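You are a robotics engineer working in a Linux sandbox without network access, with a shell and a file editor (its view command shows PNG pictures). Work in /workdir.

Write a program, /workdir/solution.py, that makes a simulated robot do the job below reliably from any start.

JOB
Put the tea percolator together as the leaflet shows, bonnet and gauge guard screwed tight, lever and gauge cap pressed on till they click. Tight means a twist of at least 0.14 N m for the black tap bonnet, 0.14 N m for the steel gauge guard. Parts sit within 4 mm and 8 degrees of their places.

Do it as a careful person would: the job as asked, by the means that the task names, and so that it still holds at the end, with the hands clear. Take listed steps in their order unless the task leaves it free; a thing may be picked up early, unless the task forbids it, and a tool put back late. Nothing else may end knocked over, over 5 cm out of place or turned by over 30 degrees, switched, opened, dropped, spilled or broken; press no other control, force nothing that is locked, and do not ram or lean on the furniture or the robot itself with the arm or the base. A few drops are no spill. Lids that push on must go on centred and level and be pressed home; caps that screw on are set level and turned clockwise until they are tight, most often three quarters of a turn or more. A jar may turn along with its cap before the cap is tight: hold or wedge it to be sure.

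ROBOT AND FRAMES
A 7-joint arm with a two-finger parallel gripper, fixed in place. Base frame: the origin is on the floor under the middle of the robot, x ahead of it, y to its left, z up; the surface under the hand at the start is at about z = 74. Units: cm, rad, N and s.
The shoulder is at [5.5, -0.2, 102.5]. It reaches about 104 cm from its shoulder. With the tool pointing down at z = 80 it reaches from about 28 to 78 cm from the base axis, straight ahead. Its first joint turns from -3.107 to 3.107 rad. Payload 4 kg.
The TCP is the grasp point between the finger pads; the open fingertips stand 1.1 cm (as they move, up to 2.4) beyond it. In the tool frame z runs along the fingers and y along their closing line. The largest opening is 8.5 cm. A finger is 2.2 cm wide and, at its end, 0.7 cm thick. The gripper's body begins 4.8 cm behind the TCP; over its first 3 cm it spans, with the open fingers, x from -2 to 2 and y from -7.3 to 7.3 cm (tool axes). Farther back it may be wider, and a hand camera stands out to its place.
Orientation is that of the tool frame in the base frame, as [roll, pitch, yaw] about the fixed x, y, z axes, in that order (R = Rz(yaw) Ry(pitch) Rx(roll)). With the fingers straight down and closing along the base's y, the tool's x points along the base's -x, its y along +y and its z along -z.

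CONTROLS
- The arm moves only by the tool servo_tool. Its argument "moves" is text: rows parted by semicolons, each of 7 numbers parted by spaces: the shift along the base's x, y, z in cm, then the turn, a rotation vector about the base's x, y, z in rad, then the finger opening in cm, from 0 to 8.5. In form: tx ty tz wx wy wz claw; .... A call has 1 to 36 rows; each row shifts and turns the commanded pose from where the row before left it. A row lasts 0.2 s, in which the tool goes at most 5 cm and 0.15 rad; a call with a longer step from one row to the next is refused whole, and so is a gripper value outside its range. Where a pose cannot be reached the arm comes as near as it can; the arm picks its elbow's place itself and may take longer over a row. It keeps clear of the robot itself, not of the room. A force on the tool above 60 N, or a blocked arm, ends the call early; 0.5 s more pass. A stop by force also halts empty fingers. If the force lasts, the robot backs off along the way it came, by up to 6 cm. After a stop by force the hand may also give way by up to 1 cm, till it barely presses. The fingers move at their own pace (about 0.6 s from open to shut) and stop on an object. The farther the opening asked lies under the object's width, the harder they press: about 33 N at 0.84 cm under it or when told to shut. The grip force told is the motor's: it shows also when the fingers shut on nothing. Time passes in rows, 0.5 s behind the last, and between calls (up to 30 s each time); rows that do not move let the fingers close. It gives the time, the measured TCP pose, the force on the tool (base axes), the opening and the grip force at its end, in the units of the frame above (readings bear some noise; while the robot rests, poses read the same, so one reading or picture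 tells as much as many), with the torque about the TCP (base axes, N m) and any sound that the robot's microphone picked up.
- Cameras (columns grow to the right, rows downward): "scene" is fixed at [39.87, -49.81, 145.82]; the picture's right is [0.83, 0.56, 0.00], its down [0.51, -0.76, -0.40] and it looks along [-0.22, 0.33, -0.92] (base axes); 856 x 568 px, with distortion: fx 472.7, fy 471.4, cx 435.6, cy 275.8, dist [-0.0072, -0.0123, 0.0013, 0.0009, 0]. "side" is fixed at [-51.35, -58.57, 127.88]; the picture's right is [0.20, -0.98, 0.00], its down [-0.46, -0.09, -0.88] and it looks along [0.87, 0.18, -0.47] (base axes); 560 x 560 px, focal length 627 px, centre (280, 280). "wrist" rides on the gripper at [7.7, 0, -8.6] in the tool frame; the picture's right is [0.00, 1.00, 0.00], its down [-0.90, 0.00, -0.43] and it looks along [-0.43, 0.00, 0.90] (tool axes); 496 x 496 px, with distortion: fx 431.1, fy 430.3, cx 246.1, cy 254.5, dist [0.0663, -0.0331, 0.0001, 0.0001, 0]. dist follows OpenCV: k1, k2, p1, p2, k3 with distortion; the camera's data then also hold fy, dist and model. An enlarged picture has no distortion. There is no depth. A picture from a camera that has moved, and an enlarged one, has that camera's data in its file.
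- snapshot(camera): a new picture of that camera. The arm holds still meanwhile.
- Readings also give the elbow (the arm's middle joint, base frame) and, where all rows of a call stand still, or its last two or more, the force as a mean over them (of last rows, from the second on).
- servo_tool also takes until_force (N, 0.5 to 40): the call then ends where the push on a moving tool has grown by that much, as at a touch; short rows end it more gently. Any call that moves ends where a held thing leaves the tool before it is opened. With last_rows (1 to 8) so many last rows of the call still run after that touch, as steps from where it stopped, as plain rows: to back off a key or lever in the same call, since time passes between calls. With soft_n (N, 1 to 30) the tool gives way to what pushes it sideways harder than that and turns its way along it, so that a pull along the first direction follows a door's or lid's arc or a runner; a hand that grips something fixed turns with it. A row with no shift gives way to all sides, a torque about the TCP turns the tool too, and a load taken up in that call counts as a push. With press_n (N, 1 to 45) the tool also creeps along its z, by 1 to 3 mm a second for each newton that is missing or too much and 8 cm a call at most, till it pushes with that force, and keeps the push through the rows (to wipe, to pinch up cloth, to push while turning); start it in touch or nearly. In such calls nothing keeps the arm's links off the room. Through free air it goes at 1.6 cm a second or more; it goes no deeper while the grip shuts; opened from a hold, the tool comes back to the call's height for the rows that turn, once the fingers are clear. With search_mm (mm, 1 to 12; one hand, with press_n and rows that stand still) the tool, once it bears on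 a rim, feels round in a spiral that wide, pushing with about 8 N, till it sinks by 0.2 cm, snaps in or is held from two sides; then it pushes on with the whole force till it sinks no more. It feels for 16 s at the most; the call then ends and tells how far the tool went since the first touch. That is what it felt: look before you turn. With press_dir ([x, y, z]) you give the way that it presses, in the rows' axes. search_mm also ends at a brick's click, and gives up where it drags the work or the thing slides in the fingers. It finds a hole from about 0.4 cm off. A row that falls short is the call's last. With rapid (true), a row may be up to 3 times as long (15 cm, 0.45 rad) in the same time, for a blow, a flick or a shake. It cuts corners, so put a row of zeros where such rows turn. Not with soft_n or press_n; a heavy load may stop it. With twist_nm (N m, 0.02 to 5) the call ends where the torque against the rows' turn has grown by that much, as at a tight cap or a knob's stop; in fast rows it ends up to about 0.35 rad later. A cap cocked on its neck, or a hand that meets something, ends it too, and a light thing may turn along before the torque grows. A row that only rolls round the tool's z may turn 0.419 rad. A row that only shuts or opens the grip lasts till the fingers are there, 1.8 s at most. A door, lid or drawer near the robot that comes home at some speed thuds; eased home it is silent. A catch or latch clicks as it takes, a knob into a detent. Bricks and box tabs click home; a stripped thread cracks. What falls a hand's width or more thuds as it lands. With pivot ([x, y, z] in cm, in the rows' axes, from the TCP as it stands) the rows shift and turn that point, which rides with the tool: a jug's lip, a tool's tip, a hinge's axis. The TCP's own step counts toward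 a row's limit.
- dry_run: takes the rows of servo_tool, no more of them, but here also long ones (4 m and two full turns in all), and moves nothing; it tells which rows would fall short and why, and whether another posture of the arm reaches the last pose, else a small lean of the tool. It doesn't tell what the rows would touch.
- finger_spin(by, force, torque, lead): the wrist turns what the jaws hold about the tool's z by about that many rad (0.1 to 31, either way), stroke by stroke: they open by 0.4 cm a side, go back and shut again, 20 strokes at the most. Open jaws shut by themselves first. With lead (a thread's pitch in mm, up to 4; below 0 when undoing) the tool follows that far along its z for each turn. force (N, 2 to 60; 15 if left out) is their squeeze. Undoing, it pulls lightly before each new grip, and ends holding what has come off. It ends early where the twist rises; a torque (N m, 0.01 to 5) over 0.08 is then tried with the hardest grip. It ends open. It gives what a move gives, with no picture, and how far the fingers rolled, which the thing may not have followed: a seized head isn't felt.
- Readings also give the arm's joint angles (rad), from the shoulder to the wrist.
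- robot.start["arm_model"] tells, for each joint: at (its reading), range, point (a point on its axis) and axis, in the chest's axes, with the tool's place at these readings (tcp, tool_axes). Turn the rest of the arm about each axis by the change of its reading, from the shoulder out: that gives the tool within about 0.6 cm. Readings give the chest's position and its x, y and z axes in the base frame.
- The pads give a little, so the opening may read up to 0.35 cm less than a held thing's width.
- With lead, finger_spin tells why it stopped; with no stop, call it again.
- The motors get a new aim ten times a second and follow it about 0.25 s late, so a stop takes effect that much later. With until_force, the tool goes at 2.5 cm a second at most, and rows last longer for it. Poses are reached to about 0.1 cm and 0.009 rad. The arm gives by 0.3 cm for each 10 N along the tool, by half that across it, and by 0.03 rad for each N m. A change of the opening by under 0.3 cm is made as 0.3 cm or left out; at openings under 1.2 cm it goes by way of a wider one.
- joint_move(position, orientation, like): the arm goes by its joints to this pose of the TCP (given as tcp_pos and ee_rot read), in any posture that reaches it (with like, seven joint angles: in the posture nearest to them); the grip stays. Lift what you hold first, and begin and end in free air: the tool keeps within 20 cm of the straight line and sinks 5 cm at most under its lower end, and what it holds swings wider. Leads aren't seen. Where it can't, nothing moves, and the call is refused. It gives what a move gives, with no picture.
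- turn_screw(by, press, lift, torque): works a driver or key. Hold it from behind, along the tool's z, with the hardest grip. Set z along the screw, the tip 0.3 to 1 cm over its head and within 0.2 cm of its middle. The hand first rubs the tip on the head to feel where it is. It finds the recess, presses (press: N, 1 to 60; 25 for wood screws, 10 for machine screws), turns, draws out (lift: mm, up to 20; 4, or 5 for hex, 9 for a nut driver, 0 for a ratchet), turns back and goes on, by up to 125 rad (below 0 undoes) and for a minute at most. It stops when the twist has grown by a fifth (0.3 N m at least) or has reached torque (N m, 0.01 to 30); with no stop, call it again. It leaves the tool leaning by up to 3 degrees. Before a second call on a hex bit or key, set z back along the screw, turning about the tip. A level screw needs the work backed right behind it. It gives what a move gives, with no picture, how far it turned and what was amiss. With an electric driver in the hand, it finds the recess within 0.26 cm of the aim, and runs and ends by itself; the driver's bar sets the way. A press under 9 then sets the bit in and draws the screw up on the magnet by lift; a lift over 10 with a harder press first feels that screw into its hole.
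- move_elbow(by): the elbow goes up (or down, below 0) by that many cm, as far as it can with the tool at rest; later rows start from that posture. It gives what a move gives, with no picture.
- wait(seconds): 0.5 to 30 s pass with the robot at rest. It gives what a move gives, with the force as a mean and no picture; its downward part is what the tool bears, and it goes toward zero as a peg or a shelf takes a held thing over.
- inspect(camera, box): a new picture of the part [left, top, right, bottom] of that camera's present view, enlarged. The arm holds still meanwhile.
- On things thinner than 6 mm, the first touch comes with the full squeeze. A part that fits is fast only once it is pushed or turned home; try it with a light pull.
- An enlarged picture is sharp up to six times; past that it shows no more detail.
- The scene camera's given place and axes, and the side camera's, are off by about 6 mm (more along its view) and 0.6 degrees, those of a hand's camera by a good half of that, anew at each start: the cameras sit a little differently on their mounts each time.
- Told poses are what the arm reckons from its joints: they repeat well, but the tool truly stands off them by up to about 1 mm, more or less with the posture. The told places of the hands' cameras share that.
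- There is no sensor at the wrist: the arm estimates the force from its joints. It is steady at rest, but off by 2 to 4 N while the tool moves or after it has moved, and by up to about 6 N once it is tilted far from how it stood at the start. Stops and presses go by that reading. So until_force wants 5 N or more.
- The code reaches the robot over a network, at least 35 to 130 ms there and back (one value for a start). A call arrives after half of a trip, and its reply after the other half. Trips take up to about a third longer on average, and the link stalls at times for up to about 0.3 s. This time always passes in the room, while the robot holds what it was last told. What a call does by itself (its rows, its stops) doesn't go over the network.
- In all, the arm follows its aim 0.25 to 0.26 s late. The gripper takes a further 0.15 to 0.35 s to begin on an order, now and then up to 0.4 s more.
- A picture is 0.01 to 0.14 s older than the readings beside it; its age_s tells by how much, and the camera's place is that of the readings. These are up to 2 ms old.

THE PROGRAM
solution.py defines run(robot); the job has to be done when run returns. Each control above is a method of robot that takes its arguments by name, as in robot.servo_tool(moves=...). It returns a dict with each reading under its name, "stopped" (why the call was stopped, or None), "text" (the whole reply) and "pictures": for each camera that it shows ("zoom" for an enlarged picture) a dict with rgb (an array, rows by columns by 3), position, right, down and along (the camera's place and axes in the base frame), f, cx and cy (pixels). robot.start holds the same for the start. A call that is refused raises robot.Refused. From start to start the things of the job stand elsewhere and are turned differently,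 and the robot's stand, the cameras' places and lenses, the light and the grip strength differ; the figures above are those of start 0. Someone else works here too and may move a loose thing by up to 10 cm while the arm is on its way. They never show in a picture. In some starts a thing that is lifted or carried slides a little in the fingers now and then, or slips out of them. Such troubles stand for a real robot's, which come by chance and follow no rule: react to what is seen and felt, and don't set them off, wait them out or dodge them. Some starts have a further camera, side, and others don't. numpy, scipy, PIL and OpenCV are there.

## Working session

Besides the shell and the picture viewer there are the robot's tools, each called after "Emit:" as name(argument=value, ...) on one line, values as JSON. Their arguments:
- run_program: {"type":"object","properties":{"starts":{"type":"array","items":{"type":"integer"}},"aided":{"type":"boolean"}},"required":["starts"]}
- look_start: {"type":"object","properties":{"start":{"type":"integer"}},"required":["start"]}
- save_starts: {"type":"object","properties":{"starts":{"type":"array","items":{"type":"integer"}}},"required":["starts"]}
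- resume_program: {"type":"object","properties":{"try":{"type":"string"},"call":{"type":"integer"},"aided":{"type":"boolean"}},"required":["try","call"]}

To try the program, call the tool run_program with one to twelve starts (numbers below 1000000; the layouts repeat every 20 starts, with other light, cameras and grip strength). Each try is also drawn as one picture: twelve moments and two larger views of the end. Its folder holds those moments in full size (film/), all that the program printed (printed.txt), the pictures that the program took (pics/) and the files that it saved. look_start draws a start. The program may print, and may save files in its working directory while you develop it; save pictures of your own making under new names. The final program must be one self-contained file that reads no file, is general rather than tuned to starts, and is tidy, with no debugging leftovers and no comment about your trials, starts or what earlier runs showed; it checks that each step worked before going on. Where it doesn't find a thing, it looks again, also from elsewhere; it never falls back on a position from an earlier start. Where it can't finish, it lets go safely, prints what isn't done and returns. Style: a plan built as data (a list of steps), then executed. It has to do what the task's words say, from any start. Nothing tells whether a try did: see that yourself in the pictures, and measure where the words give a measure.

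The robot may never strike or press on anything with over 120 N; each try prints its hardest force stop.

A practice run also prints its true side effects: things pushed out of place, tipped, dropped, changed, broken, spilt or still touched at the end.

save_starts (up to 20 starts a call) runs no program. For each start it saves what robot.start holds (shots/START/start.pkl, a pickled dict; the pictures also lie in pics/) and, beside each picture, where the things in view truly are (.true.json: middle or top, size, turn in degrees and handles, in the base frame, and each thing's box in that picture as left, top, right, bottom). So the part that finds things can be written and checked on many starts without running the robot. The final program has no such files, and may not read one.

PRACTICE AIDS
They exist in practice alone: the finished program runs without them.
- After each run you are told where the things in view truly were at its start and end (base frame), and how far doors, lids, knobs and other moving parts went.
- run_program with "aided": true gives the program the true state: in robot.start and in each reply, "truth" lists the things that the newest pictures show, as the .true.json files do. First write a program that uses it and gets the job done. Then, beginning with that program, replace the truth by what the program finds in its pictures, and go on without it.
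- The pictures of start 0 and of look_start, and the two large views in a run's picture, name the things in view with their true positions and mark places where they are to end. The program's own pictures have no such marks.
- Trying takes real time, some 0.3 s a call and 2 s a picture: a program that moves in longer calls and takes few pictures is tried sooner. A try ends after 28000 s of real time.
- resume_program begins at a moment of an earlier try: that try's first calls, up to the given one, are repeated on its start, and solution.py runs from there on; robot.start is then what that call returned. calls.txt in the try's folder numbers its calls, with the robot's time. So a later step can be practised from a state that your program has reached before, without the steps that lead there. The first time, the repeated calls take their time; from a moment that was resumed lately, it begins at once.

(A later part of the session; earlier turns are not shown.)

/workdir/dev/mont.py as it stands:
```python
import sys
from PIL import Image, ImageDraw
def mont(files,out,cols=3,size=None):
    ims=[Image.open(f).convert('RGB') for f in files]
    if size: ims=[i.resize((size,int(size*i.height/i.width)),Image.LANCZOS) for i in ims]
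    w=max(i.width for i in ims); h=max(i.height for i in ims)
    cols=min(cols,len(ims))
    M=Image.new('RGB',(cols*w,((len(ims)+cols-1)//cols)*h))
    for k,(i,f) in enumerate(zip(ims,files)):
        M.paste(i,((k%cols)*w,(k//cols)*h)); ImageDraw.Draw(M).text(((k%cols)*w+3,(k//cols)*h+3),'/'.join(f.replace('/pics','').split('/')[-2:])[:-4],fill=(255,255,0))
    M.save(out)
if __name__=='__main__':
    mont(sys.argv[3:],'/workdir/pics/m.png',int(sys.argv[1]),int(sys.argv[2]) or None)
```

View /workdir/pics/m.png

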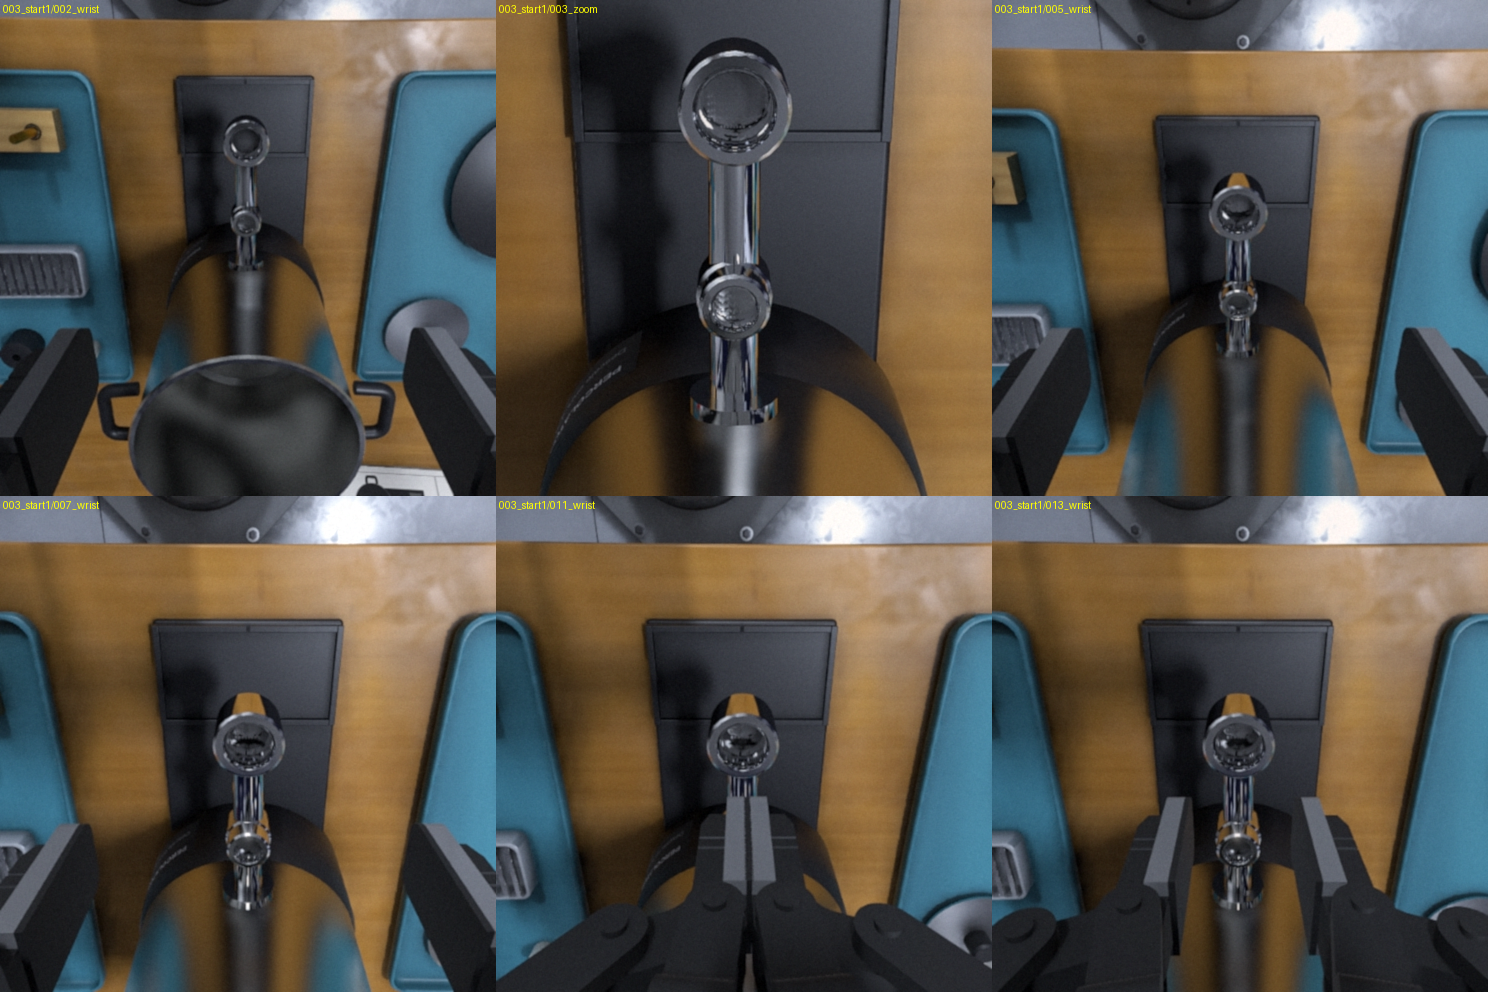

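```bash
cd /workdir; cat > dev/lib0.py <<'E'
import numpy as np, time, pickle
from scipy.spatial.transform import Rotation as Rot
def Rz(a): return Rot.from_rotvec([0,0,a]).as_matrix()
def Ry(a): return Rot.from_rotvec([0,a,0]).as_matrix()
def Rx(a): return Rot.from_rotvec([a,0,0]).as_matrix()
DOWN=np.diag([-1.,1,-1])
def tool(az,tilt=0.0):
    # camera side towards azimuth az; tilt>0 leans the hand towards the camera's side
    return Rz(az)@Ry(tilt)@np.diag([1.,-1,-1])
class Arm:
    def __init__(s,robot):
        s.robot=robot; s.take(robot.start); s.w=8.5; s.cp,s.cR=s.p,s.R; s.shots=[]
    def take(s,r):
        if 'tcp_pos' in r:
            s.p=np.array(r['tcp_pos']); s.R=Rot.from_euler('xyz',r['ee_rot']).as_matrix(); s.last=r; s.q=r['joint angles']
        return r
    def rows(s,p,R,w,v=4.0,om=0.14):
        d=np.array(p)-s.cp; rv=Rot.from_matrix(R@s.cR.T).as_rotvec()
        n=int(max(1,np.ceil(np.linalg.norm(d)/v),np.ceil(np.linalg.norm(rv)/om)))
        return [[*(d/n),*(rv/n),w]]*n
    def send(s,rows,**k):
        for i in range(0,len(rows),36):
            r=s.take(s.robot.servo_tool(moves='; '.join(' '.join('%.4f'%x for x in row) for row in rows[i:i+36]),**k))
            for row in rows[i:i+36]:
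                s.cp=s.cp+row[:3]; s.cR=Rot.from_rotvec(row[3:6]).as_matrix()@s.cR
            if r['stopped']: print('STOP',r['stopped']); s.cp,s.cR=s.p,s.R; break
        return r
    def go(s,p,R=None,w=None,v=4.0,**k):
        R=s.cR if R is None else R
        if w is not None: s.w=w
        r=s.send(s.rows(p,R,s.w,v),**k)
        print('go',np.round(p,2),'err',np.round(s.p-p,2),np.round(Rot.from_matrix(s.R@R.T).as_rotvec(),3),'F',r['contact_force'],'w',r['width'],r['gripper_force'],'q',r['joint angles'],'t',r['clock'])
        return r
    def snap(s,cam='wrist',tag=''):
        c=s.robot.snapshot(camera=cam)['pictures'][cam]; s.cam=c
        s.shots.append(dict(c,tag=tag,p=s.p,R=s.R,w=s.last['width'])); return c
    def zoom(s,P,size,cam='wrist',tag=''):
        if cam=='wrist':
            c=dict(s.robot.start['pictures']['wrist']); p0=np.array(s.robot.start['tcp_pos']); R0=Rot.from_euler('xyz',s.robot.start['ee_rot']).as_matrix()
            c['position']=s.p+s.R@R0.T@(c['position']-p0)
            for k in ('right','down','along'): c[k]=s.R@R0.T@c[k]
        else: c=s.robot.start['pictures'][cam]
        u=proj(c,P); h=max(42,0.5*size*c['f']/((np.array(P)-c['position'])@c['along']))
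        H,W=c['rgb'].shape[:2]; h=min(h,H/2); u=np.clip(u,[h,h],[W-h,H-h])
        z=s.robot.inspect(camera=cam,box=[int(u[0]-h),int(u[1]-h),int(u[0]+h),int(u[1]+h)])['pictures']['zoom']
        s.shots.append(dict(z,tag=tag,p=s.p,R=s.R,w=s.last['width'])); return z
    def view(s,P,az,tilt,dist,w=None):
        R=tool(az,tilt); p=np.array(P)-R@(np.array([7.7,0,-8.6])+dist*np.array([-.43,0,.903]))
        return s.go(p,R,w)
    def save(s): pickle.dump(s.shots,open('shots.pkl','wb'))
def proj(c,P):
    d=np.asarray(P,float)-c['position']; z=d@c['along']; x=d@c['right']/z; y=d@c['down']/z
    if 'dist' in c:
        k1,k2,p1,p2,k3=c['dist']; r2=x*x+y*y; g=1+k1*r2+k2*r2*r2+k3*r2**3
        x,y=x*g+2*p1*x*y+p2*(r2+2*x*x),y*g+p1*(r2+2*y*y)+2*p2*x*y
    return np.stack([c['f']*x+c['cx'],c.get('fy',c['f'])*y+c['cy']],-1)
E
cat dev/lib0.py > solution.py; cat >> solution.py <<'E'
def run(robot):
    a=Arm(robot); d=np.radians
    print(robot.start['pictures']['side']['position'])
    a.go([40,9,108],tool(d(180)))
    a.go([35,12,108],tool(d(90)))
    tap=[28.4,9,85]; gauge=[34.5,9,85]
    a.view(tap,d(90),0,20); a.snap(); a.zoom(tap,5,tag='tap'); a.zoom(gauge,5,tag='gauge')
    a.view([30,9,83],d(90),d(45),25); a.snap(); a.zoom([28.4,9,83],8,tag='tap'); a.zoom([34.5,9,83],8,tag='gauge'); a.zoom([28.4,9,75],12,tag='bay')
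    a.view([30,9,83],d(90),d(-25),25); a.snap(); a.zoom(tap,5,tag='tap'); a.zoom(gauge,5,tag='gauge')
    a.go([40,9,108],tool(d(90)))
    a.view([46.4,9,82],d(90),d(-25),38); a.snap(); a.zoom([46.4,9,82],9,tag='well')
    a.go([45,-10,105],tool(d(0)))
    for n,P,sz in (('cup',[54.5,-9,75.9],4),('bonnet',[54,-16.5,75.8],6),('lever',[54.2,-23,77.5],8),('seal',[54.2,-29.3,75.2],3)):
        a.view(P,d(0),d(20),24); a.zoom(P,sz,tag=n)
    a.go([45,-25,105],tool(d(-90)))
    for n,P,sz in (('cap',[37.5,-29.2,75.9],5),('stem',[29.8,-27,80.8],14),('guard',[37.5,-22.5,78.9],10),('tube',[29.5,-16,78.7],10),('plunger',[29.5,-10,77.2],7),('pan',[44,-13.5,75.4],12)):
        a.view(P,d(-110),d(10),30); a.zoom(P,sz,tag=n)
    a.save()
E
```

```text
(no output)
```

Emit:
run_program(starts=[1])

```text
start 1: the program ran to its end; ended at 39 s after 41 calls; force stops 0; side effects: none; picture: runs/004_start1/film.png
truly, at the start (base frame, cm): tea percolator middle [39.5, 9.0, 85.2], turned -90.0 degrees; white valve cup middle [54.5, -9.0, 75.9], turned -90.0 degrees; brass plunger middle [29.5, -10.0, 77.2], turned -90.0 degrees; orange gauge seal middle [54.2, -29.3, 75.2], turned -90.0 degrees; clear gauge tube middle [29.5, -16.0, 78.7], turned -90.0 degrees; steel riser stem middle [29.8, -27.0, 80.8], turned -90.0 degrees; steel tea basket middle [52.5, 44.0, 76.4], turned -90.0 degrees; steel basket cover middle [52.5, 30.0, 75.7], turned -90.0 degrees; percolator lid middle [35.0, 37.0, 76.8], turned -90.0 degrees; grey drip pan middle [44.0, -13.5, 75.4], turned -90.0 degrees; black tap bonnet middle [54.0, -16.5, 75.8], turned -90.0 degrees; red tap lever middle [54.2, -23.0, 77.5], turned -90.0 degrees; steel gauge guard middle [37.5, -22.5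, 78.9], turned -90.0 degrees; blue gauge cap middle [37.5, -29.2, 75.9], turned -90.0 degrees; teal parts tray middle [42.0, 37.0, 74.7], turned -90.0 degrees
truly, at the end (base frame, cm): tea percolator middle [39.5, 9.0, 85.2], turned -90.0 degrees; white valve cup middle [54.5, -9.0, 75.9], turned -90.0 degrees; brass plunger middle [29.5, -10.0, 77.2], turned -90.0 degrees; orange gauge seal middle [54.2, -29.3, 75.2], turned -90.0 degrees; clear gauge tube middle [29.5, -16.0, 78.7], turned -90.0 degrees; steel riser stem middle [29.8, -27.0, 80.8], turned -90.0 degrees; steel tea basket middle [52.5, 44.0, 76.4], turned -90.0 degrees; steel basket cover middle [52.5, 30.0, 75.7], turned -90.0 degrees; percolator lid middle [35.0, 37.0, 76.8], turned -90.0 degrees; grey drip pan middle [44.0, -13.5, 75.4], turned -90.0 degrees; black tap bonnet middle [54.0, -16.5, 75.8], turned -90.0 degrees; red tap lever middle [54.2, -23.0, 77.5], turned -90.0 degrees; steel gauge guard middle [37.5, -22.5, 78.9], turned -90.0 degrees; blue gauge cap middle [37.5, -29.2, 75.9], turned -90.0 degrees; teal parts tray middle [42.0, -19.0, 75.1], turned -90.0 degrees; striped towel middle [58.4, -48.1, 75.5], its own corners [[71.4, -44.6, 74.1], [46.3, -37.9, 74.1], [46.6, -58.6, 74.1], [71.8, -57.3, 74.4]], 34% lying open
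-0.002] F [0.3, 1.9, 1.8] w 8.51 0.0 q [0.805, 0.744, -0.412, 1.648, 0.517, 1.606, 0.138] t 7.8
go [30.    5.86 96.95] err [ 0.   -0.03  0.03] [ 0.002 -0.003  0.001] F [1.1, 0.7, -0.1] w 8.51 0.0 q [-0.393, 0.01, -0.093, 2.231, -0.475, 1.084, 2.136] t 11.2
go [ 40   9 108] err [-0.08 -0.03  0.04] [ 0.002 -0.002 -0.002] F [1.1, 0.7, 0.5] w 8.51 0.0 q [-0.061, 0.112, -0.354, 1.637, 0.038, 1.398, 1.271] t 13.8
go [ 46.4    5.96 108.96] err [-0.05  0.09  0.01] [-0.001 -0.003 -0.   ] F [0.6, 1.3, 0.1] w 8.51 0.0 q [-0.424, 0.262, -0.328, 1.522, -0.353, 1.426, 1.737] t 15.9
go [ 45 -10 105] err [-0.03  0.04  0.08] [ 0.001 -0.002 -0.002] F [1.0, 1.5, 1.7] w 8.51 0.0 q [-0.276, 0.232, -0.03, 1.578, 0.007, 1.33, 0.244] t 19.0
go [61.43 -9.   87.29] err [-0.08  0.02  0.05] [ 0.003 -0.    -0.001] F [0.9, -0.5, 0.4] w 8.51 0.0 q [-0.138, 1.031, 0.002, 0.787, 0.044, 1.67, 0.134] t 21.8
go [ 60.93 -16.5   87.19] err [-0.12  0.01 -0.01] [ 0.006  0.002 -0.002] F [1.5, 0.7, 1.0] w 8.51 0.1 q [-0.248, 1.065, 0.016, 0.717, 0.068, 1.7, 0.253] t 22.8
go [ 61.13 -23.    88.89] err [-0.02  0.05 -0.04] [ 0.003  0.002 -0.001] F [1.1, -2.1, 1.0] w 8.51 0.1 q [-0.332, 1.141, 0.033, 0.494, 0.087, 1.836, 0.36] t 24.6
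go [ 61.13 -29.3   86.59] err [-0.03  0.06  0.03] [ 0.005 -0.    -0.002] F [2.0, 2.2, 0.2] w 8.51 0.0 q [-0.419, 1.302, 0.051, 0.201, 0.099, 1.957, 0.461] t 25.7
go [ 45 -25 105] err [ 0.    0.04 -0.05] [-0.003 -0.004 -0.002] F [1.1, 0.9, 1.0] w 8.51 0.0 q [-0.361, 0.374, 0.312, 1.393, -0.113, 1.388, -0.897] t 29.1
go [ 34.65 -37.03  93.21] err [ 0.02 -0.   -0.12] [ 0.004  0.    -0.002] F [1.1, 0.9, 1.6] w 8.51 0.1 q [-0.768, 0.569, 0.384, 1.511, -0.353, 1.243, -0.674] t 30.7
go [ 26.95 -34.83  98.11] err [0.05 0.04 0.02] [-0.001 -0.003 -0.002] F [1.2, 0.8, 0.5] w 8.51 0.1 q [-0.824, 0.389, 0.429, 1.632, -0.281, 1.3, -0.59] t 31.9
go [ 34.65 -30.33  96.21] err [-0.09 -0.   -0.04] [0.001 0.001 0.   ] F [0.5, 1.1, 0.7] w 8.51 0.1 q [-0.654, 0.414, 0.386, 1.658, -0.307, 1.225, -0.777] t 33.9
go [ 26.65 -23.83  96.01] err [ 0.06 -0.08 -0.07] [ 0.    -0.001 -0.   ] F [1.9, 1.1, 0.2] w 8.51 0.1 q [-0.649, 0.202, 0.414, 1.965, -0.237, 1.119, -0.742] t 35.9
go [ 26.65 -17.83  94.51] err [ 0.07  0.04 -0.1 ] [ 0.    -0.001 -0.002] F [0.0, 1.1, 0.7] w 8.51 0.1 q [-0.552, 0.113, 0.368, 2.129, -0.222, 1.014, -0.874] t 37.0
go [ 41.15 -21.33  92.71] err [-0.01 -0.04 -0.05] [ 0.001  0.001 -0.002] F [0.4, 1.1, 0.6] w 8.51 0.1 q [-0.478, 0.412, 0.271, 1.777, -0.311, 1.054, -1.025] t 39.2
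```

```bash
cd /workdir; ls runs/004_start1 ; F=($(ls runs/004_start1/pics/*.png | grep -v 000_)); echo ${#F[@]}; python3 dev/mont.py 3 0 ${F[@]:0:12}; cp pics/m.png pics/m1.png; python3 dev/mont.py 4 0 ${F[@]:12}
```

```text
calls.txt
film
film.png
pics
printed.txt
shots.pkl
solution.py
22
```

View /workdir/pics/m1.png

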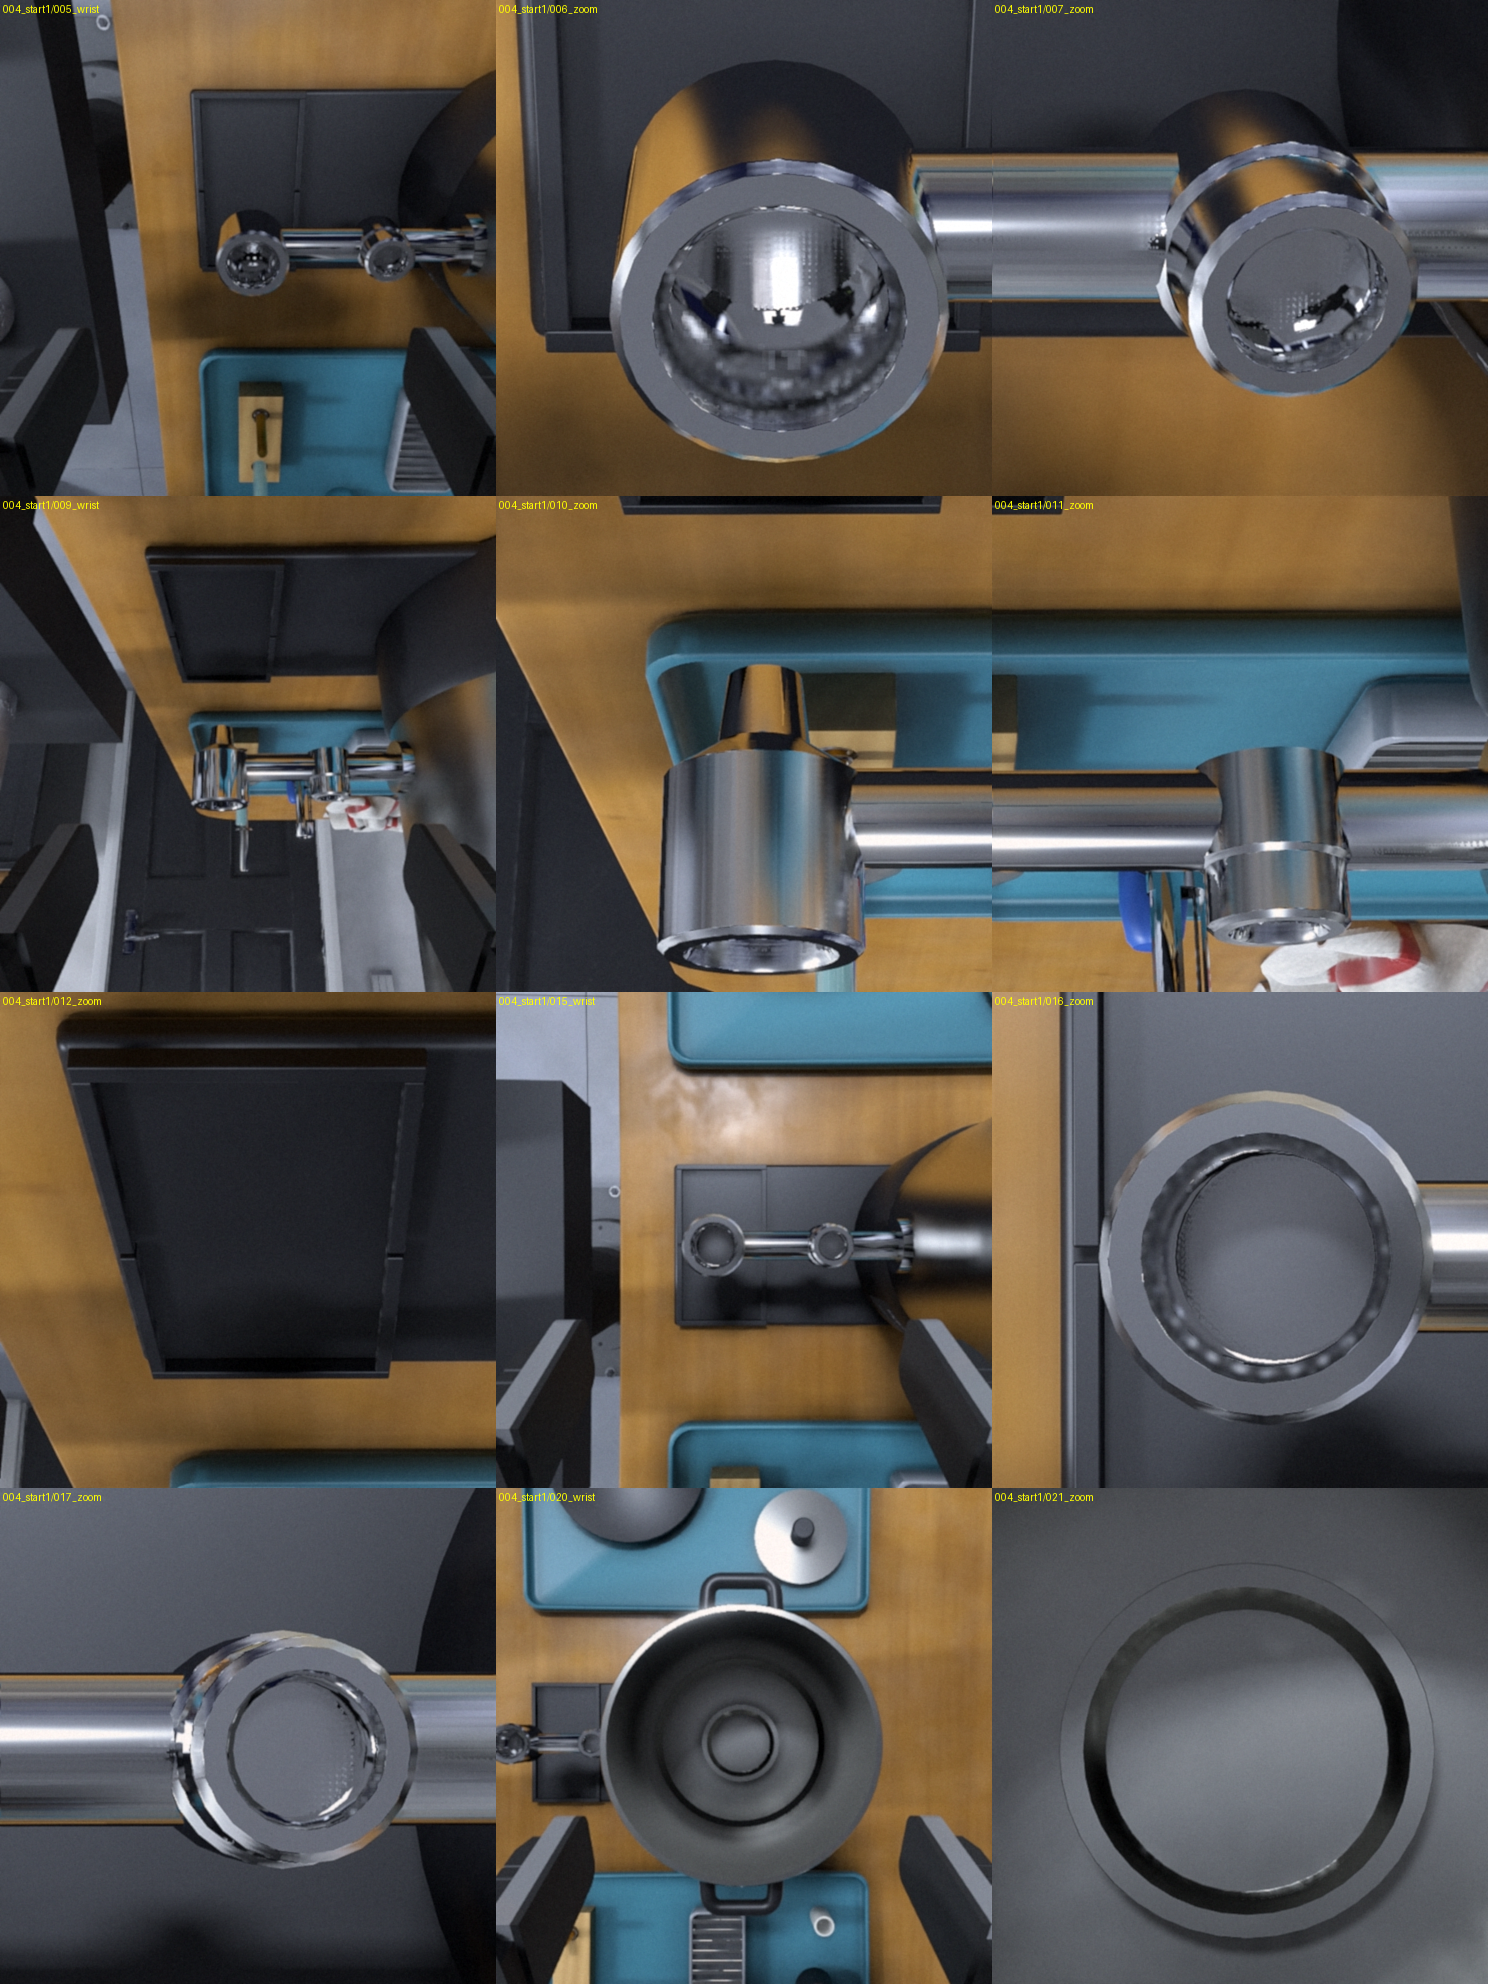

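View /workdir/pics/m.png

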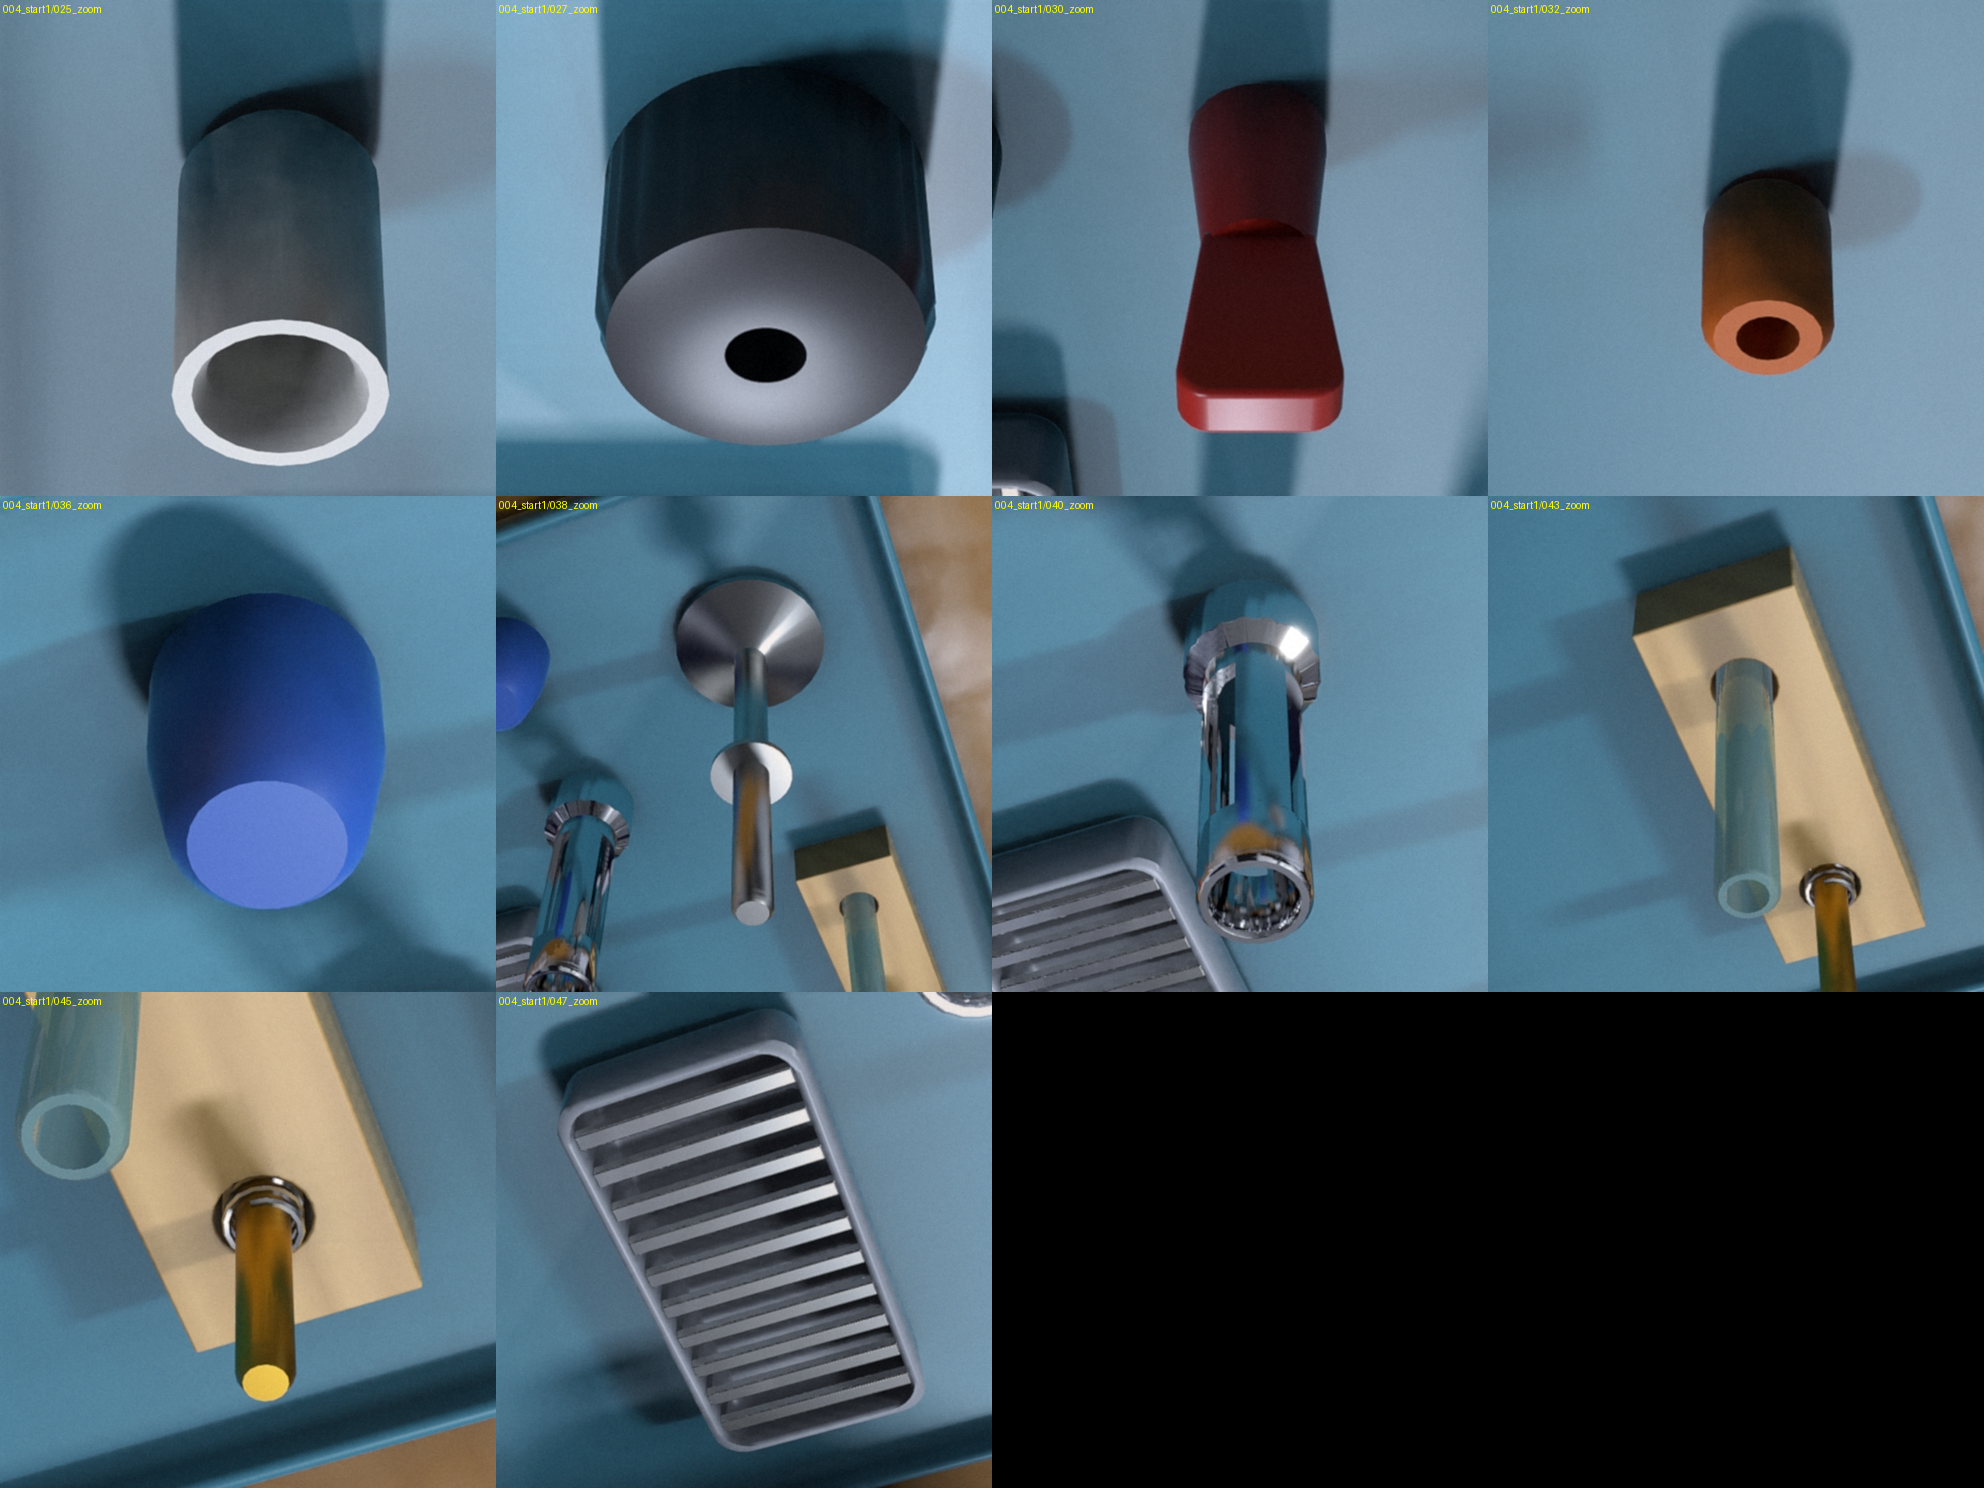

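```bash
cd /workdir; cat dev/lib0.py > solution.py; cat >> solution.py <<'E'
def run(robot):
    a=Arm(robot); d=np.radians
    T={t['name']:t for t in robot.start['truth']}
    u=T['tea percolator']; yaw=d(u['yaw']+90); U=lambda x,y,z:np.array([*u['centre'][:2],0])+Rz(yaw)@[x,y,z]
    tap=U(-11.1,0,85); gauge=U(-5.1,0,85); well=U(6.9,0,82); rim=U(6.9,0,96.5)
    a.go([*a.cp[:2],110])
    az=np.arctan2(*(a.cR[:2,0][::-1])); rad=np.arctan2(a.p[1],a.p[0]-6); az0=rad+a.q[6]
    for k in np.linspace(0,1,4)[1:]: a.go([*tap[:2],110],tool(az0+(yaw-az0)*k))
    for w in (8.5,5,2,0):
        a.go(a.cp,w=w); a.go(a.cp); a.snap(tag='fing')
        for s in ((1,-1) if w>3 else (0,)):
            a.zoom(a.p+a.R@[1.1,s*(w/2+.3),0.3],5,tag='fing')
    for az,tilt,dist in ((0,-25,33),(-60,0,30),(-90,0,16),(-90,0,22),(-90,-25,22),(-90,25,22),(-140,0,16),(-140,0,25),(-90,0,30),(0,-25,33),(90,0,30),(90,0,16),(90,25,22),(90,-25,22),(140,0,16),(140,0,25)):
        a.view(tap,yaw+d(az),d(tilt),dist,w=8.5); a.zoom(tap,5,tag='tap')
        if az: a.zoom(gauge,4,tag='gauge')
    a.go([*tap[:2],110],tool(yaw+d(90)))
    for az,tilt,dist in ((90,-25,38),(90,-15,38),(0,-15,38),(-90,-15,38)):
        a.view(well,yaw+d(az),d(tilt),dist); a.zoom(well,9,tag='well'); a.snap(tag='rim')
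    a.save()
E
```

```text
(no output)
```

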